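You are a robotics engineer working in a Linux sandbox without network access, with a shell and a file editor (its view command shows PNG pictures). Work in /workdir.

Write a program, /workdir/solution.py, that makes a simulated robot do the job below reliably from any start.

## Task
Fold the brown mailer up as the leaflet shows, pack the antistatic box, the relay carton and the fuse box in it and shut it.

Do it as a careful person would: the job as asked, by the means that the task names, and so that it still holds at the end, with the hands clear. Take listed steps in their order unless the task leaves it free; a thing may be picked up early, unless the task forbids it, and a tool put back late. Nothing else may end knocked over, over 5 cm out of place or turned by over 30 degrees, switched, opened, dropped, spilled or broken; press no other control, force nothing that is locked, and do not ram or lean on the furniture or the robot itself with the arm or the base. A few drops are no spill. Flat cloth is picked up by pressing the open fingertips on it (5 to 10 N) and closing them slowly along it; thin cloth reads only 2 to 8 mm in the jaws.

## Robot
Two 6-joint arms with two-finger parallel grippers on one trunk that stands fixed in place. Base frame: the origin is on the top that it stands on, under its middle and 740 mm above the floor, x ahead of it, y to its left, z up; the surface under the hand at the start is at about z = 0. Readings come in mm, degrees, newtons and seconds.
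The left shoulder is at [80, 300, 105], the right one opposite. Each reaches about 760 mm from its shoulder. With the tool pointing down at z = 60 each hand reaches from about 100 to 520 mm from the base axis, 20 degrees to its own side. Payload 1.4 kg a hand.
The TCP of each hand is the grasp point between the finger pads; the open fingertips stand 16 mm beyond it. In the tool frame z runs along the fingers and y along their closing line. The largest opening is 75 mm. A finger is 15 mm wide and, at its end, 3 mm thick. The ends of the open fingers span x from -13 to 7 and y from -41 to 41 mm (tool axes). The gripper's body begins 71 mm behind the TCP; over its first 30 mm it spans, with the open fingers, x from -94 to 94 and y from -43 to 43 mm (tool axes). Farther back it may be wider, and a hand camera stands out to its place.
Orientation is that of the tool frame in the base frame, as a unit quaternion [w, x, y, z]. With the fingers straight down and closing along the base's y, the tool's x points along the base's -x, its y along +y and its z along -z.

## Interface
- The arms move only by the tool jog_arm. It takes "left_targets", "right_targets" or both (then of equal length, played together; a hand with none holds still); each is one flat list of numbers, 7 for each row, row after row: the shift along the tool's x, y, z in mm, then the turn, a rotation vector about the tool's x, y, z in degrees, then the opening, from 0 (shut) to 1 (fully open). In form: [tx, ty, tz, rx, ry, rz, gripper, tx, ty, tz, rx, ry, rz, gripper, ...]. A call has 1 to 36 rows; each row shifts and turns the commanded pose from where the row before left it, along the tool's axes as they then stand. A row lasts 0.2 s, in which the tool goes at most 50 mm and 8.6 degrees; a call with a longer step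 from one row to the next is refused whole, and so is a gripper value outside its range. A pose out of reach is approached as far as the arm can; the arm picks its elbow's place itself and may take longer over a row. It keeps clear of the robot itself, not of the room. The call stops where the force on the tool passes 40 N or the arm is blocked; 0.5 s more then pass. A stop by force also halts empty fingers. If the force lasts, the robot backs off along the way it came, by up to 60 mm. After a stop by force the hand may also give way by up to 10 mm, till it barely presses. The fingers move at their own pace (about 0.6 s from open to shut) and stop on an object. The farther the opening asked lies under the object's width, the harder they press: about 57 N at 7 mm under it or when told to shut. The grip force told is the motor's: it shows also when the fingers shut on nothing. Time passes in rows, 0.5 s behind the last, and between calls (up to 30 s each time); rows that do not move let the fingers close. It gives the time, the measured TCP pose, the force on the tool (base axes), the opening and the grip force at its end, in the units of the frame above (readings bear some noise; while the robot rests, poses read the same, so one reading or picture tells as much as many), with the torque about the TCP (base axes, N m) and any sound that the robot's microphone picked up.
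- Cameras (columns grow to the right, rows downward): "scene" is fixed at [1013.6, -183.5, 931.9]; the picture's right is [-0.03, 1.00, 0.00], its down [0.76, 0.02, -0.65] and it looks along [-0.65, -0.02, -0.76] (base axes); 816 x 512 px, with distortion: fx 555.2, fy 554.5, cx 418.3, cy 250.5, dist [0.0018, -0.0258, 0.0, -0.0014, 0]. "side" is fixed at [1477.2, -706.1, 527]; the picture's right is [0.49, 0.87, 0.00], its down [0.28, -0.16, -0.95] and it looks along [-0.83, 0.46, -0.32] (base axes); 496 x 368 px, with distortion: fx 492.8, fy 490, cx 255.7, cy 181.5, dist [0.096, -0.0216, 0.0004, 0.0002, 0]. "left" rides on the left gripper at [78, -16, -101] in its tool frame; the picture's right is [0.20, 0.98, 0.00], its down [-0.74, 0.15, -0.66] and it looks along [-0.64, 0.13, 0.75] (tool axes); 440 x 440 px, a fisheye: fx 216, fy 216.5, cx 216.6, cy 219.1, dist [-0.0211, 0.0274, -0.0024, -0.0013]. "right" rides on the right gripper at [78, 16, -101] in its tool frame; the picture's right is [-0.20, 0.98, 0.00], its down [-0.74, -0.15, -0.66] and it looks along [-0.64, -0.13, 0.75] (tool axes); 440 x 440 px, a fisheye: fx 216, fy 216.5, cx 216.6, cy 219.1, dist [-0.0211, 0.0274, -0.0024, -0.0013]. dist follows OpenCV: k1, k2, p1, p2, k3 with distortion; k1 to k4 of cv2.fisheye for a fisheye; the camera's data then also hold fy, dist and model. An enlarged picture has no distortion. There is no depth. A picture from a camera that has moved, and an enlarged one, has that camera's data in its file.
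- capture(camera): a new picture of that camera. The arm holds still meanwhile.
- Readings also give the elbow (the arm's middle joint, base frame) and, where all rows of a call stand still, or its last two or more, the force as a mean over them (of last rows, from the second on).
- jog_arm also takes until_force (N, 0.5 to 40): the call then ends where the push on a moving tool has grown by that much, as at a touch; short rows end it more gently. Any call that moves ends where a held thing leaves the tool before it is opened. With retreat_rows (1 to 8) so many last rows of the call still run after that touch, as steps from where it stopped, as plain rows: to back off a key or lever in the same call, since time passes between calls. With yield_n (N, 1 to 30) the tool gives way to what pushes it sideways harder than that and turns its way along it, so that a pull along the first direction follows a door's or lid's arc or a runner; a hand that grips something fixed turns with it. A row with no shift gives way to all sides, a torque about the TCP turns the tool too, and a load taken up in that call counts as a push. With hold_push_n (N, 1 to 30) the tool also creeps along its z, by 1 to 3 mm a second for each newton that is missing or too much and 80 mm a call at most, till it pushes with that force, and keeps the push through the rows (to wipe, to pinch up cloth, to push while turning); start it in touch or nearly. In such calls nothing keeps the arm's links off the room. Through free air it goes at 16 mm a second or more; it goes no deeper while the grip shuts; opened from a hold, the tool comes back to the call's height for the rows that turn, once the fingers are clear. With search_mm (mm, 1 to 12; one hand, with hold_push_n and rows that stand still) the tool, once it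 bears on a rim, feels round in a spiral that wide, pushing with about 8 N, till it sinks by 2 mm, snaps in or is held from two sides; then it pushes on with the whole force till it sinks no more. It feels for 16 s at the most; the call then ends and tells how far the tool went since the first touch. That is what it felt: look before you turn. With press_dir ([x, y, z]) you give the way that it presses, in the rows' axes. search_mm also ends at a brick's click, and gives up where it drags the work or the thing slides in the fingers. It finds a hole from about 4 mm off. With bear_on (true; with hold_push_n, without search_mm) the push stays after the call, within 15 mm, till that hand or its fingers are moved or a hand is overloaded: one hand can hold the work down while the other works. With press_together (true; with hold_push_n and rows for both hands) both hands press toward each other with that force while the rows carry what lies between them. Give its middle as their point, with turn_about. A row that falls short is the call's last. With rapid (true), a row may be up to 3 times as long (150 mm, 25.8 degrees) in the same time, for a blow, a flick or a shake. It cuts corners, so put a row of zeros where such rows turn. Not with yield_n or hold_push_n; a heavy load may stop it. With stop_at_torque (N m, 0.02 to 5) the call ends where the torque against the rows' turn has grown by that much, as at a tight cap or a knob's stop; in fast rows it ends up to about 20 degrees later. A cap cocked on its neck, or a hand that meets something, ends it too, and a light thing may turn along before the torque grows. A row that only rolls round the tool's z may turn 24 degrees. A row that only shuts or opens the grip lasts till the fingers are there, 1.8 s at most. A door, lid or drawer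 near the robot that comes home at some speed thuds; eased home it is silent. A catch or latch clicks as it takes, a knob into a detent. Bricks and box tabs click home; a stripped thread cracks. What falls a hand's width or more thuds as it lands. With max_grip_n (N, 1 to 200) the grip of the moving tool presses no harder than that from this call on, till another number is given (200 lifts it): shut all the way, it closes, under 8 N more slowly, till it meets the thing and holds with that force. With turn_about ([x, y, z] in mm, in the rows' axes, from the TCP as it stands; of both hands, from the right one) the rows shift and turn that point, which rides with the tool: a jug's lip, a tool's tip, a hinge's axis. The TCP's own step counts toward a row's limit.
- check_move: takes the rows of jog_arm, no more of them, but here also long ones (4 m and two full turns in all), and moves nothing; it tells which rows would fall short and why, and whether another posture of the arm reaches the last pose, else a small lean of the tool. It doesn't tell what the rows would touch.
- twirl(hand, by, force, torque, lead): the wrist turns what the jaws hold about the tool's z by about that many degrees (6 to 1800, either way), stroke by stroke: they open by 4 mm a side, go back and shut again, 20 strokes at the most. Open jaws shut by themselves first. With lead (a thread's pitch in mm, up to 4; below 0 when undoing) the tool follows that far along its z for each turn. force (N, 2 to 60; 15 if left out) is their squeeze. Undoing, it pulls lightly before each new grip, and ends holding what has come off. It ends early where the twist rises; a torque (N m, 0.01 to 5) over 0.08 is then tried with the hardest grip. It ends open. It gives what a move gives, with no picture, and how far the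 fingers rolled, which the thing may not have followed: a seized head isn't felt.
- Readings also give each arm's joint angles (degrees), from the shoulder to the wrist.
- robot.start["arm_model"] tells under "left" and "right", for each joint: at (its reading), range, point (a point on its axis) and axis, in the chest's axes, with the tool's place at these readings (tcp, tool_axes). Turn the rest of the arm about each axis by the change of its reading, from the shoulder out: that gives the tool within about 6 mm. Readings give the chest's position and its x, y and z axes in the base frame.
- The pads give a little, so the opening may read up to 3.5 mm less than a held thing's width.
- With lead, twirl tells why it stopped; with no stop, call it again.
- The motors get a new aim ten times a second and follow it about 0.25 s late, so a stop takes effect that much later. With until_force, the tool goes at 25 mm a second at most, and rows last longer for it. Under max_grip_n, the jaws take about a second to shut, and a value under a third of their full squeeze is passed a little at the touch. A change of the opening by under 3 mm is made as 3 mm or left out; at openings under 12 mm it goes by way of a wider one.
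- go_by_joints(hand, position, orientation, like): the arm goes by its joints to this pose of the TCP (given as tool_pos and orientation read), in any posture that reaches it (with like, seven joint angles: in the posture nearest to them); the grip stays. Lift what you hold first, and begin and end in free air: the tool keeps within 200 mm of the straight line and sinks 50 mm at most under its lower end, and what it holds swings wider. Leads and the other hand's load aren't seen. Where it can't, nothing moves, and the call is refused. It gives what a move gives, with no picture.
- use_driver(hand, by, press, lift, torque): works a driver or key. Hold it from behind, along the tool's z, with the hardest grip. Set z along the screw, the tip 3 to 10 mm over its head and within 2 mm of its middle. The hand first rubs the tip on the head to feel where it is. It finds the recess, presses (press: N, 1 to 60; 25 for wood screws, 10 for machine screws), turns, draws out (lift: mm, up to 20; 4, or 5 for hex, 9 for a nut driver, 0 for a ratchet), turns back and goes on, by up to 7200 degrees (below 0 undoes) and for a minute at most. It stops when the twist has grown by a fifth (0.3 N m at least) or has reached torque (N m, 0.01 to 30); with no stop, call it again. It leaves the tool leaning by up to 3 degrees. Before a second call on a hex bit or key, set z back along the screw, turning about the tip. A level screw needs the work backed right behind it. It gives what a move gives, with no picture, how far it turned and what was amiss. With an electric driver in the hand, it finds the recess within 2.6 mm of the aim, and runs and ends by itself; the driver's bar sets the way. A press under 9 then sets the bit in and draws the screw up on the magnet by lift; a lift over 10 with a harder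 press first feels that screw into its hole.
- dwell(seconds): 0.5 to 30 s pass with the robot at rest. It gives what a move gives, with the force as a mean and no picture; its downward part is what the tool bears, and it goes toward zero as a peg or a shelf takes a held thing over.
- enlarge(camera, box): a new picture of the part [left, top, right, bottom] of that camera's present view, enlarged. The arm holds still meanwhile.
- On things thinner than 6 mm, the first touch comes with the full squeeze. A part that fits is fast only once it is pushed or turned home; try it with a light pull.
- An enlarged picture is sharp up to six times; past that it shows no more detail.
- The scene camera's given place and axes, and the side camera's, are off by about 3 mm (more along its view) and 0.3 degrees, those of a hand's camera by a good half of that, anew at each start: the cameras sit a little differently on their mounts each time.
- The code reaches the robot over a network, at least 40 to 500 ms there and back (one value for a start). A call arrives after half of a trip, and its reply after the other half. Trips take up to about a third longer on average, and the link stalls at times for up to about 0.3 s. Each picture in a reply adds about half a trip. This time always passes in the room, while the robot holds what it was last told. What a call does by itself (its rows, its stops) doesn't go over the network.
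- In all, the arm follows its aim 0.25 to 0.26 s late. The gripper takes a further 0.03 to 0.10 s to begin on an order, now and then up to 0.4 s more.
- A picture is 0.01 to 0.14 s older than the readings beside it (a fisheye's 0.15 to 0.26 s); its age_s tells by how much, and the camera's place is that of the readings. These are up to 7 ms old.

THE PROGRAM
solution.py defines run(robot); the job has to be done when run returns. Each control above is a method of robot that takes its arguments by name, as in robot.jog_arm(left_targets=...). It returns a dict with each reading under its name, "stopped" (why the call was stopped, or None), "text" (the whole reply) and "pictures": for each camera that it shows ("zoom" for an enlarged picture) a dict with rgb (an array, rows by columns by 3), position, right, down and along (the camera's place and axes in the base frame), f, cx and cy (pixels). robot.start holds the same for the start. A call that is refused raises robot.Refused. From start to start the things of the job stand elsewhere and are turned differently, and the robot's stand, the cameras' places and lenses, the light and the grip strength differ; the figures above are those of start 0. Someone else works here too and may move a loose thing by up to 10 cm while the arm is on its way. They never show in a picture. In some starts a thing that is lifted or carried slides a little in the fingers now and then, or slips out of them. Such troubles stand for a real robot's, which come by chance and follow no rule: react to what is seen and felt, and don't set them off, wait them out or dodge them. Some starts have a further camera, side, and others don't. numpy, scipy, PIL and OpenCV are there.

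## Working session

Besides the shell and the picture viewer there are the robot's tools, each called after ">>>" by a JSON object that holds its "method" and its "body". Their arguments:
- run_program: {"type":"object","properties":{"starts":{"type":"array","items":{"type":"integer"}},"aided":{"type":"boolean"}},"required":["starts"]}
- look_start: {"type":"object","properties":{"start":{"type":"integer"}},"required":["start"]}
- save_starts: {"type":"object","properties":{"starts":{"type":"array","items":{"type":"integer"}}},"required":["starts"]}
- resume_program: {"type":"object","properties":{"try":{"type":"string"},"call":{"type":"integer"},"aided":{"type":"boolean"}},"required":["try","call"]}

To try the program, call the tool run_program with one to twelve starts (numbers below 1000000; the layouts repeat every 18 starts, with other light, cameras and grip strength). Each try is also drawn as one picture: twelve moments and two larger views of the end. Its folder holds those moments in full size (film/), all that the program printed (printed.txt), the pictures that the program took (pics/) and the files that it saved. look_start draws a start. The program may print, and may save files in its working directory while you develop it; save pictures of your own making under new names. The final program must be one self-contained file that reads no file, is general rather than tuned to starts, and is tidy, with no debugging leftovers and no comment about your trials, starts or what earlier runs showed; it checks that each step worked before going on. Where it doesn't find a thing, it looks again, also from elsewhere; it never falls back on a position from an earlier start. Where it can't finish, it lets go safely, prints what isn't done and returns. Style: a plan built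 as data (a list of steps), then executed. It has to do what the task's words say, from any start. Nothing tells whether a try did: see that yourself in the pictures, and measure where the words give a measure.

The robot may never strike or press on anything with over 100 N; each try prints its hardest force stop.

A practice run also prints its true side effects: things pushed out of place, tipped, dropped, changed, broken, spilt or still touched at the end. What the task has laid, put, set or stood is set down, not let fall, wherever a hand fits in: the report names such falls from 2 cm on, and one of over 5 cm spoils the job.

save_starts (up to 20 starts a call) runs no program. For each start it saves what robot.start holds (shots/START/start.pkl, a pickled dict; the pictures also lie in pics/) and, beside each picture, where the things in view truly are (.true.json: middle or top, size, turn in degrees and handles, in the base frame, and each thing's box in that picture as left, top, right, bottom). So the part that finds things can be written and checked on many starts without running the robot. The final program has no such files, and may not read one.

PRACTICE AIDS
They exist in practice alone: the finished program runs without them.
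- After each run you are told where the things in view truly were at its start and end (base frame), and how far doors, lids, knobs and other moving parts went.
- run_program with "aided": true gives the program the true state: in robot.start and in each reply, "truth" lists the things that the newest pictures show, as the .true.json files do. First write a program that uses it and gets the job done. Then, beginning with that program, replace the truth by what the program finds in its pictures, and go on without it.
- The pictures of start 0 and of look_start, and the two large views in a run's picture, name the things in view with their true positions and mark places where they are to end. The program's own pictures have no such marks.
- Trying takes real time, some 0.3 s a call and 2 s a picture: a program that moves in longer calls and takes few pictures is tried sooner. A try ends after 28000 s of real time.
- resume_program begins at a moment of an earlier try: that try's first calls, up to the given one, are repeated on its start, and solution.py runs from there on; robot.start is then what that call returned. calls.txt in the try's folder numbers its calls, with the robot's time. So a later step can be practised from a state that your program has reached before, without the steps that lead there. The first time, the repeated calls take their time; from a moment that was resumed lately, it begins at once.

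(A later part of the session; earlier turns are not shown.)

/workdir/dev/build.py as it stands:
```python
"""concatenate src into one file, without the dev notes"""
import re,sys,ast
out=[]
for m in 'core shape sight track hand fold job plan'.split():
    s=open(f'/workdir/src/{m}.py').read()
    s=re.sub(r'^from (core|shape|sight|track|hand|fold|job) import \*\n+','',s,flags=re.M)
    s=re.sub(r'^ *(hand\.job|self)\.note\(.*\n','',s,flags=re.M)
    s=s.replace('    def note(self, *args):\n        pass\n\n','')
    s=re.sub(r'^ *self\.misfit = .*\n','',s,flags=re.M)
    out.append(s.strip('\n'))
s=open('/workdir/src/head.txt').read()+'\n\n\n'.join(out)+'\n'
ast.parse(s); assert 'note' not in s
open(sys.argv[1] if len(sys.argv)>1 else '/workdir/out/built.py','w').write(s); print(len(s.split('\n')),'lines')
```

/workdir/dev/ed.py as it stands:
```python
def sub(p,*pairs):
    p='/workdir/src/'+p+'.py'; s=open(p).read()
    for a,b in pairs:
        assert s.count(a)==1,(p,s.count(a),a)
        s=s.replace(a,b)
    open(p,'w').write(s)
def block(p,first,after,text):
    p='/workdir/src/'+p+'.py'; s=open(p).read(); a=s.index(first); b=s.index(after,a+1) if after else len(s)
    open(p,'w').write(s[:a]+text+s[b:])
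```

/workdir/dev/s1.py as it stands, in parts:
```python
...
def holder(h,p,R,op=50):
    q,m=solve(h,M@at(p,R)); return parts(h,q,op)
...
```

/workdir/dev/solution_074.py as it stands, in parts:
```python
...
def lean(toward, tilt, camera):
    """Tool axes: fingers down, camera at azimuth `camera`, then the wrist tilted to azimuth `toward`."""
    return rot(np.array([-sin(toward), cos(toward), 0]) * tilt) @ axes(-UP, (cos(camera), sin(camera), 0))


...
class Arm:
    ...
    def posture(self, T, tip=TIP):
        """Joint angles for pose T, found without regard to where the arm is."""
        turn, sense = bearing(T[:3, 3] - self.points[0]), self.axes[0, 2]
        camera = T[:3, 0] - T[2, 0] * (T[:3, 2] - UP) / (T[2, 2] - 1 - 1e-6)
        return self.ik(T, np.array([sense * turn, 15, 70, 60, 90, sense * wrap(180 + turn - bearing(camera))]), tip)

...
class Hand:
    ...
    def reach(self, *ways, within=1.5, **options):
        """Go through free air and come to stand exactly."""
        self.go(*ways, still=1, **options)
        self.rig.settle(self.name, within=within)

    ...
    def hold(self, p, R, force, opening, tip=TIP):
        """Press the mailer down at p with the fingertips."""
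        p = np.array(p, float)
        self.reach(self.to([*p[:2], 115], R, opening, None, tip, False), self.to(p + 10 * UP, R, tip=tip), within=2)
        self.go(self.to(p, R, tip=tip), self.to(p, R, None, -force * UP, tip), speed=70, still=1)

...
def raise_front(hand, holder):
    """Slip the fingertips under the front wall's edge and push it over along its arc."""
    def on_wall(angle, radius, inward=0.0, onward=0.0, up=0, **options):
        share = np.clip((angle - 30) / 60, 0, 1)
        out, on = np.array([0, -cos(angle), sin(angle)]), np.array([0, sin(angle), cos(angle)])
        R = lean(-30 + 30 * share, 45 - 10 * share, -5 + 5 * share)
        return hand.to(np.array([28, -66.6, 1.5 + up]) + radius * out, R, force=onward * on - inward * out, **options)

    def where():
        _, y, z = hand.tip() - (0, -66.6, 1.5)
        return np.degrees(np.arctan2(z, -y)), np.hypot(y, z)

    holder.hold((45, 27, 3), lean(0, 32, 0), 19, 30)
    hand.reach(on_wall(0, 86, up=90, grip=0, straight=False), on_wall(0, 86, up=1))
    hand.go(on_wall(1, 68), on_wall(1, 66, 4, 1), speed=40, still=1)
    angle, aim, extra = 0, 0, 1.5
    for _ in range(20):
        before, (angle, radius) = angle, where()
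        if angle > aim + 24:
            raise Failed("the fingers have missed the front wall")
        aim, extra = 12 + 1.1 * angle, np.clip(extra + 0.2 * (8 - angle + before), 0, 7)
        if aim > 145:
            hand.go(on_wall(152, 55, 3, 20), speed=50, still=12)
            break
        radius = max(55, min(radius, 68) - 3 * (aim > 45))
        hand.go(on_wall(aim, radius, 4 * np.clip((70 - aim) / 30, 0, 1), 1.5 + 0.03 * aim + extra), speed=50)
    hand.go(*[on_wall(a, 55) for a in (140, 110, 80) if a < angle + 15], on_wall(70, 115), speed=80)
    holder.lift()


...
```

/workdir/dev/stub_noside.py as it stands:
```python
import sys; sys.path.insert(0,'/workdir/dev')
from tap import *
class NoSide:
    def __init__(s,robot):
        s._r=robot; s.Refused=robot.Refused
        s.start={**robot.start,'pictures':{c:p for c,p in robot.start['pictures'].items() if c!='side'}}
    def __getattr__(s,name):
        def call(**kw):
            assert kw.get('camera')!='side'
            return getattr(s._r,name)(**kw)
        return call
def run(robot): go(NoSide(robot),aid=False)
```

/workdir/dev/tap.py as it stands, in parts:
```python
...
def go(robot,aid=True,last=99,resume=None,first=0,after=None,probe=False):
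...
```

```bash
cd /workdir && python3 - <<'E'
import sys; sys.path.insert(0,'dev')
from ed import *
sub('fold',
('''        R = lean(-30 + 30 * share, 45 - 10 * share, -5 + 5 * share)
''','''        R = lean(slant * (1 - share), 45 - 10 * share, -5 + 5 * share)
'''),
('''    holder.hold((45, 27, 3), lean(0, 32, 0), 19, 30)
    hand.reach(on_wall(0, 86, up=90''','''    for slant in range(-30, -19, 2):          # as far over as the wrist can bend: near its end it falls short of its aim
        if (hand.arm.posture(on_wall(1, 66).T) - hand.arm.offset)[3] < 82:
            break
    holder.hold((45, 27, 3), lean(0, 32, 0), 19, 30)
    hand.reach(on_wall(0, 86, up=90'''))
E
python3 dev/build.py dev/solution_080.py; diff dev/solution_074.py dev/solution_080.py
cat > solution.py <<'E'
import sys; sys.path.insert(0,'/workdir/dev')
from tap import *
from stub_noside import NoSide
def run(robot): go(NoSide(robot),aid=False,resume='076',last=7)
E
```

```text
1933 lines
1098c1098
<         R = lean(-30 + 30 * share, 45 - 10 * share, -5 + 5 * share)
---
>         R = lean(slant * (1 - share), 45 - 10 * share, -5 + 5 * share)
1104a1105,1107
>     for slant in range(-30, -19, 2):          # as far over as the wrist can bend: near its end it falls short of its aim
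>         if (hand.arm.posture(on_wall(1, 66).T) - hand.arm.offset)[3] < 82:
>             break
```

>>> {"method": "resume_program", "body": {"try": "076_start133", "call": 214, "aided": true}}

```text
start 133: the program ran to its end; ended at 436 s after 25 calls; force stops 0; side effects: none; picture: runs/080_start133/film.png
truly, at the start (base frame, mm): brown mailer middle [257.0, 270.0, 2.0], turned 100.0 degrees; antistatic box middle [412.0, -245.0, 9.0], turned -63.0 degrees; brown mailer inside top [253.0, 269.0, 3.0], turned 100.0 degrees; relay carton middle [153.0, 25.0, 9.0], turned 96.0 degrees; fuse box middle [302.0, -254.0, 9.0], turned 50.0 degrees; brown mailer front wall middle [355.0, 288.0, 2.0], turned to 0.0 degrees (shut 90.0, open 0.0); brown mailer right front ear middle [330.0, 420.0, 2.0], turned to -0.0 degrees (shut 90.0, open 0.0); brown mailer left front ear middle [378.0, 155.0, 2.0], turned to -0.0 degrees (shut 90.0, open 0.0); brown mailer right outer wall middle [231.0, 410.0, 2.0], turned to 0.0 degrees (shut 90.0, open 0.0); brown mailer left outer wall middle [282.0, 130.0, 2.0], turned to 0.0 degrees (shut 90.0, open 0.0); brown mailer right wall top middle [225.0, 447.0, 2.0], turned to 0.0 degrees (shut 90.0, open 0.0); brown mailer left wall top middle [289.0, 93.0, 2.0], turned to 0.0 degrees (shut 90.0, open 0.0); brown mailer back wall middle [158.0, 252.0, 2.0], turned to -0.0 degrees (shut 90.0, open 0.0); brown mailer right inner wall middle [218.0, 483.0, 2.0], turned to 0.0 degrees (shut 90.0, open 0.0); brown mailer left inner wall middle [295.0, 57.0, 2.0], turned to 0.0 degrees (shut 90.0, open 0.0); brown mailer right back ear middle [135.0, 385.0, 2.0], turned to 0.0 degrees (shut 90.0, open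 0.0)
truly, at the end (base frame, mm): brown mailer middle [312.0, 27.0, 2.0], turned 86.0 degrees; antistatic box middle [284.0, -332.0, 9.0], turned 15.0 degrees; brown mailer inside top [308.0, 28.0, 3.0], turned 86.0 degrees; relay carton middle [391.0, -332.0, 9.0], turned -16.0 degrees; fuse box middle [249.0, -265.0, 9.0], turned 59.0 degrees; brown mailer left lid wing middle [202.0, -88.0, 130.0], turned to 6.4 degrees (shut 90.0, open 0.0); brown mailer right lid wing middle [216.0, 157.0, 128.0], turned to 0.1 degrees (shut 90.0, open 0.0); brown mailer right front ear middle [398.0, 156.0, 34.0], turned to -13.1 degrees (shut 90.0, open 0.0); brown mailer left front ear middle [379.0, -112.0, 34.0], turned to -13.1 degrees (shut 90.0, open 0.0); brown mailer right inner wall middle [327.0, 243.0, 2.0], turned to 0.3 degrees (shut 90.0, open 0.0); brown mailer left inner wall middle [297.0, -189.0, 2.0], turned to 0.3 degrees (shut 90.0, open 0.0); brown mailer right wall top middle [325.0, 207.0, 2.0], turned to 0.1 degrees (shut 90.0, open 0.0); brown mailer left wall top middle [300.0, -152.0, 2.0], turned to 0.2 degrees (shut 90.0, open 0.0); brown mailer right outer wall middle [322.0, 169.0, 2.0], turned to 0.0 degrees (shut 90.0, open 0.0); brown mailer left outer wall middle [303.0, -115.0, 2.0], turned to 0.0 degrees (shut 90.0, open 0.0); brown mailer left back ear middle [215.0, -96.0, 32.0], turned to -35.6 degrees (shut 90.0, open 0.0)
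truly, parts that move: brown mailer front wall turns from 90 (shut) to 0 (open) degrees: 0 at the start, 0 to 147.8 on the way, 84.8 at the end; brown mailer right front ear turns from 90 (shut) to 0 (open) degrees: -0 at the start, -30 to 0.9 on the way, -13.1 at the end; brown mailer left front ear turns from 90 (shut) to 0 (open) degrees: -0 at the start, -30 to 0.7 on the way, -13.1 at the end; brown mailer right outer wall turns from 90 (shut) to 0 (open) degrees: 0 at the start, 0 to 0.3 on the way, 0 at the end; brown mailer left outer wall turns from 90 (shut) to 0 (open) degrees: 0 at the start, 0 to 0.1 on the way, 0 at the end; brown mailer right wall top turns from 90 (shut) to 0 (open) degrees: 0 at the start, 0 to 0.2 on the way, 0.1 at the end; brown mailer left wall top turns from 90 (shut) to 0 (open) degrees: 0 at the start, 0 to 0.2 on the way, 0.2 at the end; brown mailer back wall turns from 90 (shut) to 0 (open) degrees: -0 at the start, -0 to 82 on the way, 82 at the end
```

```bash
cd /workdir && cp dev/solution_074.py solution.py; cut -c1-220 runs/080_start133/out.txt | head -50
```

```text
resumed 076_start133/step07.pkl
#7 raise the front wall c214 t=393
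   . front 16 c224 l(27,-122,22) e(-1,4,3) o0.0 g46 N3/20 F=30 (-0.6,0.7,0.9)
   . front 34 c225 l(28,-115,32) e(-0,0,-3) o0.0 g45 N13/19 F=40 (-0.7,1.7,0.9)
   . front 48 c226 l(28,-110,37) e(0,-6,-5) o0.0 g45 N8/21 F=46 (-0.7,1.7,0.9)
   . front 56 c227 l(29,-102,45) e(1,-5,-2) o0.0 g45 N9/20 F=55 (-0.7,1.7,0.9)
   . front 67 c228 l(29,-92,52) e(1,-4,-1) o0.0 g45 N8/21 F=66 (-0.7,1.7,0.9)
   . front 82 c229 l(29,-72,57) e(1,3,1) o0.0 g45 N9/21 F=85 (-0.7,1.7,0.9)
   . front 105 c230 l(28,-43,52) e(0,10,-3) o0.0 g45 N7/21 F=112 (-0.7,1.7,0.9)
   . front 139 c231 l(27,-24,38) e(-1,1,1) o0.0 g45 N9/20 F=136 FE+=-3 (-0.7,1.7,0.9)
   . press c232 l(31,-19,21) e(3,-1,-6) o0.0 g45 N16/20 F=148 FE+=-30 FE-=-30 (-0.7,1.7,0.9)
 look12 0.81 t=436 M=(312,36,87) moved(-0.3,1.6,0.5) err(0.5,-1.1,-0.4) F=86[85] FE+=-14[-13] FE-=-14[-13]
END c239 t=436
```

```bash
cd /workdir && cp dev/solution_080.py solution.py && cp -r src dev/src_080 && python3 -m py_compile solution.py
```

```text
(no output)
```

>>> {"method": "run_program", "body": {"starts": [141,142,143,144,145,146,147,148,149,150,151,152]}}

```text
start 141: the program ran to its end; ended at 1279 s after 734 calls; force stops 0; side effects: none; picture: runs/081_start141/film.png
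truly, at the start (base frame, mm): brown mailer middle [282.0, 257.0, 2.0], turned 82.0 degrees; antistatic box middle [331.0, -174.0, 9.0], turned 116.0 degrees; brown mailer inside top [278.0, 257.0, 3.0], turned 82.0 degrees; relay carton middle [134.0, -42.0, 9.0], turned -96.0 degrees; fuse box middle [219.0, -155.0, 9.0], turned 1.0 degrees; brown mailer front wall middle [381.0, 243.0, 2.0], turned to 0.0 degrees (shut 90.0, open 0.0); brown mailer right front ear middle [399.0, 376.0, 2.0], turned to -0.0 degrees (shut 90.0, open 0.0); brown mailer right outer wall middle [301.0, 398.0, 2.0], turned to 0.0 degrees (shut 90.0, open 0.0); brown mailer right wall top middle [307.0, 435.0, 2.0], turned to 0.0 degrees (shut 90.0, open 0.0); brown mailer left front ear middle [361.0, 109.0, 2.0], turned to -0.0 degrees (shut 90.0, open 0.0); brown mailer right inner wall middle [312.0, 471.0, 2.0], turned to 0.0 degrees (shut 90.0, open 0.0); brown mailer back wall middle [182.0, 271.0, 2.0], turned to -0.0 degrees (shut 90.0, open 0.0); brown mailer right back ear middle [202.0, 404.0, 2.0], turned to 0.0 degrees (shut 90.0, open 0.0); brown mailer left outer wall middle [262.0, 116.0, 2.0], turned to 0.0 degrees (shut 90.0, open 0.0); brown mailer left wall top middle [256.0, 79.0, 2.0], turned to 0.0 degrees (shut 90.0, open 0.0); brown mailer left back ear middle [164.0, 137.0, 2.0], turned to 0.0 degrees (shut 90.0, open 0.0)
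truly, at the end (base frame, mm): brown mailer middle [376.0, 37.0, 2.0], turned 90.0 degrees; antistatic box middle [344.0, 9.0, 12.0], turned -93.0 degrees; relay carton middle [399.0, 75.0, 12.0], turned -90.0 degrees; brown mailer right wall top middle [376.0, 142.0, 69.0], turned to 93.6 degrees (shut 90.0, open 0.0); brown mailer left wall top middle [375.0, -68.0, 69.0], turned to 92.4 degrees (shut 90.0, open 0.0); brown mailer right outer wall middle [376.0, 146.0, 36.0], turned to 89.6 degrees (shut 90.0, open 0.0); brown mailer right front ear middle [413.0, 142.0, 35.0], turned to 89.6 degrees (shut 90.0, open 0.0); brown mailer left outer wall middle [375.0, -71.0, 36.0], turned to 89.6 degrees (shut 90.0, open 0.0); brown mailer left front ear middle [412.0, -68.0, 35.0], turned to 89.6 degrees (shut 90.0, open 0.0); brown mailer right lid wing middle [376.0, 133.0, 42.0], turned to 91.6 degrees (shut 90.0, open 0.0); brown mailer left lid wing middle [375.0, -59.0, 42.0], turned to 92.0 degrees (shut 90.0, open 0.0); brown mailer right inner wall middle [376.0, 139.0, 36.0], turned to 85.8 degrees (shut 90.0, open 0.0); brown mailer left inner wall middle [375.0, -64.0, 36.0], turned to 87.0 degrees (shut 90.0, open 0.0); brown mailer right back ear middle [340.0, 142.0, 34.0], turned to 89.6 degrees (shut 90.0, open 0.0); brown mailer left back ear middle [339.0, -68.0, 34.0], turned to 89.6 degrees (shut 90.0, open 0.0); brown mailer lid middle [375.0, 37.0, 67.0], turned to 91.0 degrees (shut 90.0, open 0.0)
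truly, parts that move: brown mailer front wall turns from 90 (shut) to 0 (open) degrees: 0 at the start, 0 to 161.1 on the way, 89.3 at the end; brown mailer right front ear turns from 90 (shut) to 0 (open) degrees: -0 at the start, -77.3 to 152.8 on the way, 89.6 at the end; brown mailer right outer wall turns from 90 (shut) to 0 (open) degrees: 0 at the start, -4.2 to 90.4 on the way, 89.6 at the end; brown mailer right wall top turns from 90 (shut) to 0 (open) degrees: 0 at the start, -0.9 to 98.6 on the way, 93.6 at the end; brown mailer left front ear turns from 90 (shut) to 0 (open) degrees: -0 at the start, -77.3 to 163.3 on the way, 89.6 at the end; brown mailer right inner wall turns from 90 (shut) to 0 (open) degrees: 0 at the start, -0.1 to 116.4 on the way, 85.8 at the end; brown mailer back wall turns from 90 (shut) to 0 (open) degrees: -0 at the start, -0.1 to 91.1 on the way, 91.1 at the end; brown mailer right back ear turns from 90 (shut) to 0 (open) degrees: 0 at the start, -71.4 to 161.1 on the way, 89.6 at the end
raise the front wall: the fingers have missed the front wall

start 142: the program ran to its end; ended at 1196 s after 695 calls; force stops 0; side effects: none; picture: runs/081_start142/film.png
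truly, at the start (base frame, mm): brown mailer middle [326.0, 269.0, 2.0], turned 71.0 degrees; antistatic box middle [86.0, 96.0, 9.0], turned 172.0 degrees; brown mailer inside top [322.0, 270.0, 3.0], turned 71.0 degrees; relay carton middle [379.0, -155.0, 9.0], turned 18.0 degrees; fuse box middle [441.0, -42.0, 9.0], turned 98.0 degrees; brown mailer front wall middle [421.0, 236.0, 2.0], turned to 0.0 degrees (shut 90.0, open 0.0); brown mailer right front ear middle [464.0, 364.0, 2.0], turned to -0.0 degrees (shut 90.0, open 0.0); brown mailer right outer wall middle [372.0, 404.0, 2.0], turned to 0.0 degrees (shut 90.0, open 0.0); brown mailer right wall top middle [384.0, 439.0, 2.0], turned to 0.0 degrees (shut 90.0, open 0.0); brown mailer back wall middle [231.0, 302.0, 2.0], turned to -0.0 degrees (shut 90.0, open 0.0); brown mailer right inner wall middle [396.0, 474.0, 2.0], turned to 0.0 degrees (shut 90.0, open 0.0); brown mailer right back ear middle [276.0, 429.0, 2.0], turned to 0.0 degrees (shut 90.0, open 0.0); brown mailer left front ear middle [376.0, 109.0, 2.0], turned to -0.0 degrees (shut 90.0, open 0.0); brown mailer left outer wall middle [280.0, 134.0, 2.0], turned to 0.0 degrees (shut 90.0, open 0.0); brown mailer left wall top middle [268.0, 99.0, 2.0], turned to 0.0 degrees (shut 90.0, open 0.0); brown mailer left back ear middle [189.0, 173.0, 2.0], turned to 0.0 degrees (shut 90.0, open 0.0)
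truly, at the end (base frame, mm): brown mailer middle [347.0, 36.0, 2.0], turned 90.0 degrees; antistatic box middle [313.0, 11.0, 12.0], turned -92.0 degrees; brown mailer inside top [343.0, 36.0, 3.0], turned 90.0 degrees; relay carton middle [371.0, 83.0, 12.0], turned 90.0 degrees; fuse box middle [374.0, -12.0, 12.0], turned 90.0 degrees; brown mailer right wall top middle [347.0, 141.0, 69.0], turned to 93.5 degrees (shut 90.0, open 0.0); brown mailer left wall top middle [347.0, -69.0, 69.0], turned to 92.6 degrees (shut 90.0, open 0.0); brown mailer right outer wall middle [347.0, 144.0, 36.0], turned to 89.6 degrees (shut 90.0, open 0.0); brown mailer right front ear middle [384.0, 141.0, 35.0], turned to 89.6 degrees (shut 90.0, open 0.0); brown mailer left outer wall middle [347.0, -73.0, 36.0], turned to 89.6 degrees (shut 90.0, open 0.0); brown mailer right lid wing middle [347.0, 131.0, 42.0], turned to 94.7 degrees (shut 90.0, open 0.0); brown mailer right inner wall middle [347.0, 137.0, 36.0], turned to 85.9 degrees (shut 90.0, open 0.0); brown mailer left front ear middle [384.0, -69.0, 35.0], turned to 89.6 degrees (shut 90.0, open 0.0); brown mailer left lid wing middle [347.0, -61.0, 42.0], turned to 91.2 degrees (shut 90.0, open 0.0); brown mailer left inner wall middle [347.0, -66.0, 36.0], turned to 86.8 degrees (shut 90.0, open 0.0); brown mailer right back ear middle [312.0, 141.0, 34.0], turned to 89.6 degrees (shut 90.0, open 0.0)
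truly, parts that move: brown mailer front wall turns from 90 (shut) to 0 (open) degrees: 0 at the start, 0 to 146.6 on the way, 89.2 at the end; brown mailer right front ear turns from 90 (shut) to 0 (open) degrees: -0 at the start, -27.6 to 151.6 on the way, 89.6 at the end; brown mailer right outer wall turns from 90 (shut) to 0 (open) degrees: 0 at the start, -2 to 90.4 on the way, 89.6 at the end; brown mailer right wall top turns from 90 (shut) to 0 (open) degrees: 0 at the start, -1.6 to 99.2 on the way, 93.5 at the end; brown mailer back wall turns from 90 (shut) to 0 (open) degrees: -0 at the start, -0.1 to 91.1 on the way, 91.1 at the end; brown mailer right inner wall turns from 90 (shut) to 0 (open) degrees: 0 at the start, -0.1 to 112.6 on the way, 85.9 at the end; brown mailer right back ear turns from 90 (shut) to 0 (open) degrees: 0 at the start, -74.8 to 167.5 on the way, 89.6 at the end; brown mailer left front ear turns from 90 (shut) to 0 (open) degrees: -0 at the start, -27.6 to 159.2 on the way, 89.6 at the end

start 143: the program ran to its end; ended at 1097 s after 658 calls; force stops 0; side effects: none; picture: runs/081_start143/film.png
truly, at the start (base frame, mm): brown mailer middle [305.0, 212.0, 2.0], turned 83.0 degrees; antistatic box middle [364.0, -275.0, 9.0], turned -27.0 degrees; brown mailer inside top [301.0, 212.0, 3.0], turned 83.0 degrees; relay carton middle [409.0, -85.0, 9.0], turned -151.0 degrees; fuse box middle [131.0, -38.0, 9.0], turned 134.0 degrees; brown mailer right front ear middle [420.0, 333.0, 2.0], turned to -0.0 degrees (shut 90.0, open 0.0); brown mailer right outer wall middle [323.0, 353.0, 2.0], turned to 0.0 degrees (shut 90.0, open 0.0); brown mailer front wall middle [404.0, 199.0, 2.0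], turned to 0.0 degrees (shut 90.0, open 0.0); brown mailer right wall top middle [328.0, 390.0, 2.0], turned to 0.0 degrees (shut 90.0, open 0.0); brown mailer right inner wall middle [332.0, 427.0, 2.0], turned to 0.0 degrees (shut 90.0, open 0.0); brown mailer right back ear middle [224.0, 358.0, 2.0], turned to 0.0 degrees (shut 90.0, open 0.0); brown mailer back wall middle [205.0, 225.0, 2.0], turned to -0.0 degrees (shut 90.0, open 0.0); brown mailer left front ear middle [386.0, 66.0, 2.0], turned to -0.0 degrees (shut 90.0, open 0.0); brown mailer left outer wall middle [287.0, 71.0, 2.0], turned to 0.0 degrees (shut 90.0, open 0.0); brown mailer right lid wing middle [121.0, 359.0, 2.0], turned to 0.0 degrees (shut 90.0, open 0.0); brown mailer left wall top middle [282.0, 34.0, 2.0], turned to 0.0 degrees (shut 90.0, open 0.0)
truly, at the end (base frame, mm): brown mailer middle [357.0, 36.0, 2.0], turned 90.0 degrees; antistatic box middle [323.0, 11.0, 12.0], turned 88.0 degrees; brown mailer inside top [353.0, 36.0, 3.0], turned 90.0 degrees; relay carton middle [378.0, 84.0, 12.0], turned -89.0 degrees; fuse box middle [383.0, -9.0, 12.0], turned -90.0 degrees; brown mailer left wall top middle [357.0, -70.0, 69.0], turned to 92.9 degrees (shut 90.0, open 0.0); brown mailer right wall top middle [357.0, 141.0, 69.0], turned to 93.6 degrees (shut 90.0, open 0.0); brown mailer left outer wall middle [357.0, -73.0, 36.0], turned to 89.6 degrees (shut 90.0, open 0.0); brown mailer right outer wall middle [357.0, 144.0, 36.0], turned to 89.6 degrees (shut 90.0, open 0.0); brown mailer left front ear middle [394.0, -70.0, 35.0], turned to 89.6 degrees (shut 90.0, open 0.0); brown mailer right front ear middle [393.0, 141.0, 35.0], turned to 89.6 degrees (shut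 90.0, open 0.0); brown mailer left lid wing middle [357.0, -61.0, 42.0], turned to 91.5 degrees (shut 90.0, open 0.0); brown mailer right lid wing middle [357.0, 132.0, 42.0], turned to 91.9 degrees (shut 90.0, open 0.0); brown mailer left inner wall middle [357.0, -66.0, 36.0], turned to 86.5 degrees (shut 90.0, open 0.0); brown mailer right inner wall middle [357.0, 137.0, 36.0], turned to 85.8 degrees (shut 90.0, open 0.0); brown mailer left back ear middle [321.0, -70.0, 34.0], turned to 89.6 degrees (shut 90.0, open 0.0)
truly, parts that move: brown mailer right front ear turns from 90 (shut) to 0 (open) degrees: -0 at the start, -68.9 to 151.6 on the way, 89.6 at the end; brown mailer right outer wall turns from 90 (shut) to 0 (open) degrees: 0 at the start, -4 to 90.4 on the way, 89.6 at the end; brown mailer front wall turns from 90 (shut) to 0 (open) degrees: 0 at the start, 0 to 158.8 on the way, 89.2 at the end; brown mailer right wall top turns from 90 (shut) to 0 (open) degrees: 0 at the start, -1.1 to 98.6 on the way, 93.6 at the end; brown mailer right inner wall turns from 90 (shut) to 0 (open) degrees: 0 at the start, 0 to 114.9 on the way, 85.8 at the end; brown mailer right back ear turns from 90 (shut) to 0 (open) degrees: 0 at the start, -74.2 to 162.6 on the way, 89.6 at the end; brown mailer back wall turns from 90 (shut) to 0 (open) degrees: -0 at the start, -0.1 to 91.1 on the way, 91.1 at the end; brown mailer left front ear turns from 90 (shut) to 0 (open) degrees: -0 at the start, -68.9 to 153.2 on the way, 89.6 at the end
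pack the relay carton: the relay carton is not in the fingers

start 144: the program ran to its end; ended at 1106 s after 599 calls; force stops 0; side effects: none; picture: runs/081_start144/film.png
truly, at the start (base frame, mm): brown mailer middle [294.0, -70.0, 2.0], turned 100.0 degrees; antistatic box middle [561.0, -452.0, 9.0], turned -44.0 degrees; brown mailer inside top [290.0, -71.0, 3.0], turned 100.0 degrees; relay carton middle [516.0, -112.0, 9.0], turned 39.0 degrees; fuse box middle [452.0, -293.0, 9.0], turned -65.0 degrees; brown mailer left inner wall middle [331.0, -283.0, 2.0], turned to 0.0 degrees (shut 90.0, open 0.0); brown mailer left wall top middle [325.0, -247.0, 2.0], turned to 0.0 degrees (shut 90.0, open 0.0); brown mailer left front ear middle [415.0, -186.0, 2.0], turned to -0.0 degrees (shut 90.0, open 0.0); brown mailer left outer wall middle [318.0, -210.0, 2.0], turned to 0.0 degrees (shut 90.0, open 0.0); brown mailer left back ear middle [219.0, -220.0, 2.0], turned to 0.0 degrees (shut 90.0, open 0.0); brown mailer right inner wall middle [257.0, 144.0, 2.0], turned to 0.0 degrees (shut 90.0, open 0.0); brown mailer right front ear middle [368.0, 80.0, 2.0], turned to -0.0 degrees (shut 90.0, open 0.0); brown mailer right wall top middle [263.0, 107.0, 2.0], turned to 0.0 degrees (shut 90.0, open 0.0); brown mailer front wall middle [393.0, -53.0, 2.0], turned to 0.0 degrees (shut 90.0, open 0.0); brown mailer right outer wall middle [269.0, 71.0, 2.0], turned to 0.0 degrees (shut 90.0, open 0.0); brown mailer left lid wing middle [117.0, -225.0, 2.0], turned to 0.0 degrees (shut 90.0, open 0.0)
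truly, at the end (base frame, mm): brown mailer middle [349.0, -38.0, 2.0], turned 89.0 degrees; antistatic box middle [317.0, -61.0, 12.0], turned 88.0 degrees; brown mailer inside top [345.0, -38.0, 3.0], turned 89.0 degrees; relay carton middle [374.0, 4.0, 12.0], turned 89.0 degrees; fuse box middle [377.0, -83.0, 12.0], turned 90.0 degrees; brown mailer right wall top middle [351.0, 67.0, 69.0], turned to 92.2 degrees (shut 90.0, open 0.0); brown mailer left wall top middle [347.0, -143.0, 69.0], turned to 94.1 degrees (shut 90.0, open 0.0); brown mailer right outer wall middle [351.0, 71.0, 36.0], turned to 89.6 degrees (shut 90.0, open 0.0); brown mailer right front ear middle [387.0, 67.0, 35.0], turned to 89.6 degrees (shut 90.0, open 0.0); brown mailer left outer wall middle [347.0, -146.0, 36.0], turned to 89.6 degrees (shut 90.0, open 0.0); brown mailer left front ear middle [384.0, -143.0, 35.0], turned to 89.6 degrees (shut 90.0, open 0.0); brown mailer right lid wing middle [350.0, 57.0, 42.0], turned to 94.2 degrees (shut 90.0, open 0.0); brown mailer right inner wall middle [350.0, 64.0, 36.0], turned to 87.2 degrees (shut 90.0, open 0.0); brown mailer left lid wing middle [347.0, -134.0, 42.0], turned to 91.5 degrees (shut 90.0, open 0.0); brown mailer left inner wall middle [347.0, -139.0, 36.0], turned to 85.3 degrees (shut 90.0, open 0.0); brown mailer right back ear middle [315.0, 68.0, 34.0], turned to 89.6 degrees (shut 90.0, open 0.0)
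truly, parts that move: brown mailer left inner wall turns from 90 (shut) to 0 (open) degrees: 0 at the start, 0 to 114.2 on the way, 85.3 at the end; brown mailer left wall top turns from 90 (shut) to 0 (open) degrees: 0 at the start, -1.3 to 99.1 on the way, 94.1 at the end; brown mailer left front ear turns from 90 (shut) to 0 (open) degrees: -0 at the start, -36.9 to 150.6 on the way, 89.6 at the end; brown mailer left outer wall turns from 90 (shut) to 0 (open) degrees: 0 at the start, -4 to 90.4 on the way, 89.6 at the end; brown mailer left back ear turns from 90 (shut) to 0 (open) degrees: 0 at the start, -74.5 to 165.5 on the way, 89.6 at the end; brown mailer right inner wall turns from 90 (shut) to 0 (open) degrees: 0 at the start, -0.1 to 116.3 on the way, 87.2 at the end; brown mailer right front ear turns from 90 (shut) to 0 (open) degrees: -0 at the start, -36.9 to 156.2 on the way, 89.6 at the end; brown mailer right wall top turns from 90 (shut) to 0 (open) degrees: 0 at the start, 0 to 98.9 on the way, 92.2 at the end

start 145: the program ran to its end; ended at 1263 s after 680 calls; force stops 0; side effects: none; picture: runs/081_start145/film.png
truly, at the start (base frame, mm): brown mailer middle [274.0, 231.0, 2.0], turned 112.0 degrees; antistatic box middle [121.0, -80.0, 9.0], turned -18.0 degrees; brown mailer inside top [270.0, 230.0, 3.0], turned 112.0 degrees; relay carton middle [329.0, -202.0, 9.0], turned 40.0 degrees; fuse box middle [414.0, -94.0, 9.0], turned 42.0 degrees; brown mailer front wall middle [367.0, 269.0, 2.0], turned to 0.0 degrees (shut 90.0, open 0.0); brown mailer right front ear middle [315.0, 393.0, 2.0], turned to -0.0 degrees (shut 90.0, open 0.0); brown mailer left front ear middle [416.0, 143.0, 2.0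], turned to -0.0 degrees (shut 90.0, open 0.0); brown mailer right outer wall middle [221.0, 363.0, 2.0], turned to 0.0 degrees (shut 90.0, open 0.0); brown mailer left outer wall middle [327.0, 99.0, 2.0], turned to 0.0 degrees (shut 90.0, open 0.0); brown mailer right wall top middle [207.0, 398.0, 2.0], turned to 0.0 degrees (shut 90.0, open 0.0); brown mailer left wall top middle [341.0, 64.0, 2.0], turned to 0.0 degrees (shut 90.0, open 0.0); brown mailer back wall middle [180.0, 194.0, 2.0], turned to -0.0 degrees (shut 90.0, open 0.0); brown mailer right inner wall middle [193.0, 432.0, 2.0], turned to 0.0 degrees (shut 90.0, open 0.0); brown mailer right back ear middle [131.0, 319.0, 2.0], turned to 0.0 degrees (shut 90.0, open 0.0); brown mailer left inner wall middle [355.0, 30.0, 2.0], turned to 0.0 degrees (shut 90.0, open 0.0)
truly, at the end (base frame, mm): brown mailer middle [324.0, 37.0, 2.0], turned 89.0 degrees; antistatic box middle [293.0, 11.0, 12.0], turned -93.0 degrees; brown mailer inside top [320.0, 37.0, 3.0], turned 89.0 degrees; relay carton middle [351.0, 79.0, 12.0], turned 93.0 degrees; fuse box middle [354.0, -9.0, 12.0], turned 89.0 degrees; brown mailer left wall top middle [323.0, -68.0, 69.0], turned to 92.8 degrees (shut 90.0, open 0.0); brown mailer right wall top middle [326.0, 142.0, 69.0], turned to 93.7 degrees (shut 90.0, open 0.0); brown mailer left outer wall middle [323.0, -72.0, 36.0], turned to 89.6 degrees (shut 90.0, open 0.0); brown mailer left front ear middle [359.0, -69.0, 35.0], turned to 89.6 degrees (shut 90.0, open 0.0); brown mailer right outer wall middle [326.0, 145.0, 36.0], turned to 89.6 degrees (shut 90.0, open 0.0); brown mailer left lid wing middle [323.0, -59.0, 42.0], turned to 91.8 degrees (shut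 90.0, open 0.0); brown mailer right front ear middle [363.0, 141.0, 35.0], turned to 89.6 degrees (shut 90.0, open 0.0); brown mailer left inner wall middle [323.0, -65.0, 36.0], turned to 86.6 degrees (shut 90.0, open 0.0); brown mailer right lid wing middle [326.0, 133.0, 42.0], turned to 91.4 degrees (shut 90.0, open 0.0); brown mailer right inner wall middle [326.0, 138.0, 36.0], turned to 85.6 degrees (shut 90.0, open 0.0); brown mailer left back ear middle [287.0, -68.0, 34.0], turned to 89.6 degrees (shut 90.0, open 0.0)
truly, parts that move: brown mailer front wall turns from 90 (shut) to 0 (open) degrees: 0 at the start, 0 to 157.2 on the way, 89.3 at the end; brown mailer right front ear turns from 90 (shut) to 0 (open) degrees: -0 at the start, -63.6 to 150.7 on the way, 89.6 at the end; brown mailer left front ear turns from 90 (shut) to 0 (open) degrees: -0 at the start, -63.6 to 151.7 on the way, 89.6 at the end; brown mailer right outer wall turns from 90 (shut) to 0 (open) degrees: 0 at the start, -1.1 to 90.4 on the way, 89.6 at the end; brown mailer left outer wall turns from 90 (shut) to 0 (open) degrees: 0 at the start, -0.1 to 90.5 on the way, 89.6 at the end; brown mailer right wall top turns from 90 (shut) to 0 (open) degrees: 0 at the start, -2.3 to 98.3 on the way, 93.7 at the end; brown mailer left wall top turns from 90 (shut) to 0 (open) degrees: 0 at the start, -1.1 to 98.9 on the way, 92.8 at the end; brown mailer back wall turns from 90 (shut) to 0 (open) degrees: -0 at the start, -0.1 to 91.1 on the way, 91.1 at the end
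set the things aside: the antistatic box is not in the fingers

start 146: the program ran to its end; ended at 1189 s after 678 calls; force stops 0; side effects: none; picture: runs/081_start146/film.png
truly, at the start (base frame, mm): brown mailer middle [307.0, 226.0, 2.0], turned 90.0 degrees; antistatic box middle [378.0, -204.0, 9.0], turned 66.0 degrees; brown mailer inside top [303.0, 226.0, 3.0], turned 90.0 degrees; relay carton middle [251.0, -230.0, 9.0], turned -166.0 degrees; fuse box middle [319.0, -94.0, 9.0], turned -144.0 degrees; brown mailer right front ear middle [406.0, 361.0, 2.0], turned to -0.0 degrees (shut 90.0, open 0.0); brown mailer front wall middle [408.0, 227.0, 2.0], turned to 0.0 degrees (shut 90.0, open 0.0); brown mailer right outer wall middle [307.0, 369.0, 2.0], turned to 0.0 degrees (shut 90.0, open 0.0); brown mailer right wall top middle [307.0, 406.0, 2.0], turned to 0.0 degrees (shut 90.0, open 0.0); brown mailer right inner wall middle [306.0, 443.0, 2.0], turned to 0.0 degrees (shut 90.0, open 0.0); brown mailer right back ear middle [208.0, 361.0, 2.0], turned to 0.0 degrees (shut 90.0, open 0.0); brown mailer back wall middle [207.0, 226.0, 2.0], turned to -0.0 degrees (shut 90.0, open 0.0); brown mailer left front ear middle [407.0, 92.0, 2.0], turned to -0.0 degrees (shut 90.0, open 0.0); brown mailer left outer wall middle [308.0, 84.0, 2.0], turned to 0.0 degrees (shut 90.0, open 0.0); brown mailer left wall top middle [308.0, 46.0, 2.0], turned to 0.0 degrees (shut 90.0, open 0.0); brown mailer left back ear middle [209.0, 91.0, 2.0], turned to 0.0 degrees (shut 90.0, open 0.0)
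truly, at the end (base frame, mm): brown mailer middle [354.0, 40.0, 2.0], turned 91.0 degrees; antistatic box middle [325.0, 13.0, 12.0], turned 90.0 degrees; brown mailer inside top [350.0, 40.0, 3.0], turned 91.0 degrees; relay carton middle [379.0, 84.0, 12.0], turned -89.0 degrees; fuse box middle [385.0, -5.0, 12.0], turned -87.0 degrees; brown mailer right wall top middle [351.0, 146.0, 69.0], turned to 94.0 degrees (shut 90.0, open 0.0); brown mailer left wall top middle [357.0, -65.0, 69.0], turned to 92.9 degrees (shut 90.0, open 0.0); brown mailer right outer wall middle [351.0, 149.0, 36.0], turned to 89.6 degrees (shut 90.0, open 0.0); brown mailer left outer wall middle [357.0, -68.0, 36.0], turned to 89.6 degrees (shut 90.0, open 0.0); brown mailer right front ear middle [388.0, 147.0, 35.0], turned to 89.6 degrees (shut 90.0, open 0.0); brown mailer left front ear middle [394.0, -64.0, 35.0], turned to 89.6 degrees (shut 90.0, open 0.0); brown mailer right lid wing middle [352.0, 137.0, 42.0], turned to 91.6 degrees (shut 90.0, open 0.0); brown mailer left lid wing middle [357.0, -56.0, 42.0], turned to 91.7 degrees (shut 90.0, open 0.0); brown mailer right inner wall middle [351.0, 142.0, 36.0], turned to 85.4 degrees (shut 90.0, open 0.0); brown mailer left inner wall middle [357.0, -61.0, 36.0], turned to 86.5 degrees (shut 90.0, open 0.0); brown mailer right back ear middle [316.0, 145.0, 34.0], turned to 89.6 degrees (shut 90.0, open 0.0)
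truly, parts that move: brown mailer right front ear turns from 90 (shut) to 0 (open) degrees: -0 at the start, -35.4 to 151.2 on the way, 89.6 at the end; brown mailer front wall turns from 90 (shut) to 0 (open) degrees: 0 at the start, 0 to 149.2 on the way, 89.3 at the end; brown mailer right outer wall turns from 90 (shut) to 0 (open) degrees: 0 at the start, -2.4 to 90.4 on the way, 89.6 at the end; brown mailer right wall top turns from 90 (shut) to 0 (open) degrees: 0 at the start, -1.9 to 98.9 on the way, 94 at the end; brown mailer right inner wall turns from 90 (shut) to 0 (open) degrees: 0 at the start, -0.1 to 114.8 on the way, 85.4 at the end; brown mailer right back ear turns from 90 (shut) to 0 (open) degrees: 0 at the start, -74.6 to 169.4 on the way, 89.6 at the end; brown mailer back wall turns from 90 (shut) to 0 (open) degrees: -0 at the start, -0.1 to 91.1 on the way, 91.1 at the end; brown mailer left front ear turns from 90 (shut) to 0 (open) degrees: -0 at the start, -35.4 to 158.1 on the way, 89.6 at the end

start 147: the program ran to its end; ended at 1375 s after 727 calls; force stops 0; side effects: none; picture: runs/081_start147/film.png
truly, at the start (base frame, mm): brown mailer middle [266.0, 218.0, 2.0], turned 19.0 degrees; antistatic box middle [388.0, -221.0, 9.0], turned 47.0 degrees; brown mailer inside top [264.0, 222.0, 3.0], turned 19.0 degrees; relay carton middle [248.0, -111.0, 9.0], turned -56.0 degrees; fuse box middle [347.0, -53.0, 9.0], turned -115.0 degrees; brown mailer right outer wall middle [400.0, 265.0, 2.0], turned to 0.0 degrees (shut 90.0, open 0.0); brown mailer right wall top middle [435.0, 278.0, 2.0], turned to 0.0 degrees (shut 90.0, open 0.0); brown mailer right inner wall middle [470.0, 290.0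, 2.0], turned to 0.0 degrees (shut 90.0, open 0.0); brown mailer right back ear middle [360.0, 356.0, 2.0], turned to 0.0 degrees (shut 90.0, open 0.0); brown mailer right front ear middle [426.0, 169.0, 2.0], turned to -0.0 degrees (shut 90.0, open 0.0); brown mailer back wall middle [232.0, 313.0, 2.0], turned to -0.0 degrees (shut 90.0, open 0.0); brown mailer right lid wing middle [314.0, 448.0, 2.0], turned to 0.0 degrees (shut 90.0, open 0.0); brown mailer front wall middle [299.0, 123.0, 2.0], turned to 0.0 degrees (shut 90.0, open 0.0); brown mailer lid middle [199.0, 406.0, 2.0], turned to 0.0 degrees (shut 90.0, open 0.0); brown mailer left back ear middle [105.0, 267.0, 2.0], turned to 0.0 degrees (shut 90.0, open 0.0); brown mailer left outer wall middle [131.0, 171.0, 2.0], turned to 0.0 degrees (shut 90.0, open 0.0)
truly, at the end (base frame, mm): brown mailer middle [343.0, 29.0, 2.0], turned 88.0 degrees; antistatic box middle [309.0, 4.0, 12.0], turned 87.0 degrees; brown mailer inside top [339.0, 29.0, 3.0], turned 88.0 degrees; relay carton middle [369.0, 72.0, 12.0], turned 88.0 degrees; fuse box middle [367.0, -19.0, 12.0], turned -90.0 degrees; brown mailer right wall top middle [346.0, 134.0, 69.0], turned to 93.9 degrees (shut 90.0, open 0.0); brown mailer left wall top middle [340.0, -76.0, 69.0], turned to 92.1 degrees (shut 90.0, open 0.0); brown mailer right outer wall middle [346.0, 137.0, 36.0], turned to 89.6 degrees (shut 90.0, open 0.0); brown mailer right front ear middle [383.0, 133.0, 35.0], turned to 89.6 degrees (shut 90.0, open 0.0); brown mailer right lid wing middle [346.0, 125.0, 42.0], turned to 91.7 degrees (shut 90.0, open 0.0); brown mailer right inner wall middle [346.0, 130.0, 36.0], turned to 85.5 degrees (shut 90.0,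 open 0.0); brown mailer left outer wall middle [340.0, -80.0, 36.0], turned to 89.6 degrees (shut 90.0, open 0.0); brown mailer left front ear middle [377.0, -77.0, 35.0], turned to 89.6 degrees (shut 90.0, open 0.0); brown mailer left lid wing middle [340.0, -68.0, 42.0], turned to 91.1 degrees (shut 90.0, open 0.0); brown mailer left inner wall middle [340.0, -73.0, 36.0], turned to 87.3 degrees (shut 90.0, open 0.0); brown mailer right back ear middle [310.0, 135.0, 34.0], turned to 89.6 degrees (shut 90.0, open 0.0)
truly, parts that move: brown mailer right outer wall turns from 90 (shut) to 0 (open) degrees: 0 at the start, -2.9 to 90.4 on the way, 89.6 at the end; brown mailer right wall top turns from 90 (shut) to 0 (open) degrees: 0 at the start, -1.6 to 98.3 on the way, 93.9 at the end; brown mailer right inner wall turns from 90 (shut) to 0 (open) degrees: 0 at the start, 0 to 114.4 on the way, 85.5 at the end; brown mailer right back ear turns from 90 (shut) to 0 (open) degrees: 0 at the start, -75 to 160.8 on the way, 89.6 at the end; brown mailer right front ear turns from 90 (shut) to 0 (open) degrees: -0 at the start, -23.6 to 152.5 on the way, 89.6 at the end; brown mailer back wall turns from 90 (shut) to 0 (open) degrees: -0 at the start, -0.1 to 94.5 on the way, 91.1 at the end; brown mailer right lid wing turns from 90 (shut) to 0 (open) degrees: 0 at the start, -0.5 to 168.4 on the way, 91.7 at the end; brown mailer front wall turns from 90 (shut) to 0 (open) degrees: 0 at the start, 0 to 145.2 on the way, 89.3 at the end
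set the things aside: the relay carton is not in the fingers

start 148: the program ran to its end; ended at 1332 s after 663 calls; force stops 0; side effects: none; picture: runs/081_start148/film.png
truly, at the start (base frame, mm): brown mailer middle [147.0, 81.0, 2.0], turned 132.0 degrees; antistatic box middle [575.0, -264.0, 9.0], turned 94.0 degrees; brown mailer inside top [144.0, 79.0, 3.0], turned 132.0 degrees; relay carton middle [347.0, -322.0, 9.0], turned 53.0 degrees; fuse box middle [495.0, -134.0, 9.0], turned -19.0 degrees; brown mailer front wall middle [222.0, 148.0, 2.0], turned to 0.0 degrees (shut 90.0, open 0.0); brown mailer left inner wall middle [291.0, -81.0, 2.0], turned to 0.0 degrees (shut 90.0, open 0.0); brown mailer left front ear middle [311.0, 46.0, 2.0], turned to -0.0 degrees (shut 90.0, open 0.0); brown mailer right front ear middle [131.0, 248.0, 2.0], turned to -0.0 degrees (shut 90.0, open 0.0); brown mailer left wall top middle [266.0, -53.0, 2.0], turned to 0.0 degrees (shut 90.0, open 0.0); brown mailer left outer wall middle [241.0, -25.0, 2.0], turned to 0.0 degrees (shut 90.0, open 0.0); brown mailer left back ear middle [162.0, -85.0, 2.0], turned to 0.0 degrees (shut 90.0, open 0.0); brown mailer left lid wing middle [78.0, -143.0, 2.0], turned to 0.0 degrees (shut 90.0, open 0.0); brown mailer right outer wall middle [52.0, 188.0, 2.0], turned to 0.0 degrees (shut 90.0, open 0.0); brown mailer right wall top middle [27.0, 216.0, 2.0], turned to 0.0 degrees (shut 90.0, open 0.0); brown mailer right inner wall middle [3.0, 244.0, 2.0], turned to 0.0 degrees (shut 90.0, open 0.0)
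truly, at the end (base frame, mm): brown mailer middle [347.0, -40.0, 2.0], turned 90.0 degrees; antistatic box middle [318.0, -67.0, 12.0], turned 89.0 degrees; fuse box middle [376.0, -84.0, 12.0], turned 90.0 degrees; brown mailer right wall top middle [347.0, 65.0, 69.0], turned to 92.1 degrees (shut 90.0, open 0.0); brown mailer left wall top middle [348.0, -145.0, 69.0], turned to 93.8 degrees (shut 90.0, open 0.0); brown mailer right outer wall middle [347.0, 68.0, 36.0], turned to 89.6 degrees (shut 90.0, open 0.0); brown mailer left outer wall middle [348.0, -149.0, 36.0], turned to 89.6 degrees (shut 90.0, open 0.0); brown mailer left front ear middle [385.0, -145.0, 35.0], turned to 89.6 degrees (shut 90.0, open 0.0); brown mailer right lid wing middle [347.0, 55.0, 42.0], turned to 93.7 degrees (shut 90.0, open 0.0); brown mailer left lid wing middle [348.0, -136.0, 42.0], turned to 92.4 degrees (shut 90.0, open 0.0); brown mailer right inner wall middle [347.0, 61.0, 36.0], turned to 87.3 degrees (shut 90.0, open 0.0); brown mailer left inner wall middle [348.0, -142.0, 36.0], turned to 85.6 degrees (shut 90.0, open 0.0); brown mailer lid middle [347.0, -40.0, 67.0], turned to 91.0 degrees (shut 90.0, open 0.0); brown mailer front wall middle [414.0, -40.0, 35.0], turned to 89.3 degrees (shut 90.0, open 0.0); brown mailer tuck flap middle [411.0, -40.0, 34.0], turned to 88.7 degrees (shut 90.0, open 0.0); brown mailer back wall middle [282.0, -41.0, 36.0], turned to 91.1 degrees (shut 90.0, open 0.0)
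truly, parts that move: brown mailer front wall turns from 90 (shut) to 0 (open) degrees: 0 at the start, 0 to 147.2 on the way, 89.3 at the end; brown mailer left inner wall turns from 90 (shut) to 0 (open) degrees: 0 at the start, 0 to 113 on the way, 85.6 at the end; brown mailer left front ear turns from 90 (shut) to 0 (open) degrees: -0 at the start, -27.9 to 151.4 on the way, 89.6 at the end; brown mailer right front ear turns from 90 (shut) to 0 (open) degrees: -0 at the start, -27.9 to 162.4 on the way, 89.6 at the end; brown mailer left wall top turns from 90 (shut) to 0 (open) degrees: 0 at the start, -1.1 to 98.2 on the way, 93.8 at the end; brown mailer left outer wall turns from 90 (shut) to 0 (open) degrees: 0 at the start, -4 to 90.4 on the way, 89.6 at the end; brown mailer left back ear turns from 90 (shut) to 0 (open) degrees: 0 at the start, -76.1 to 164.5 on the way, 89.6 at the end; brown mailer left lid wing turns from 90 (shut) to 0 (open) degrees: 0 at the start, -0.2 to 169.1 on the way, 92.4 at the end

start 149: the program ran to its end; ended at 959 s after 555 calls; force stops 0; side effects: none; picture: runs/081_start149/film.png
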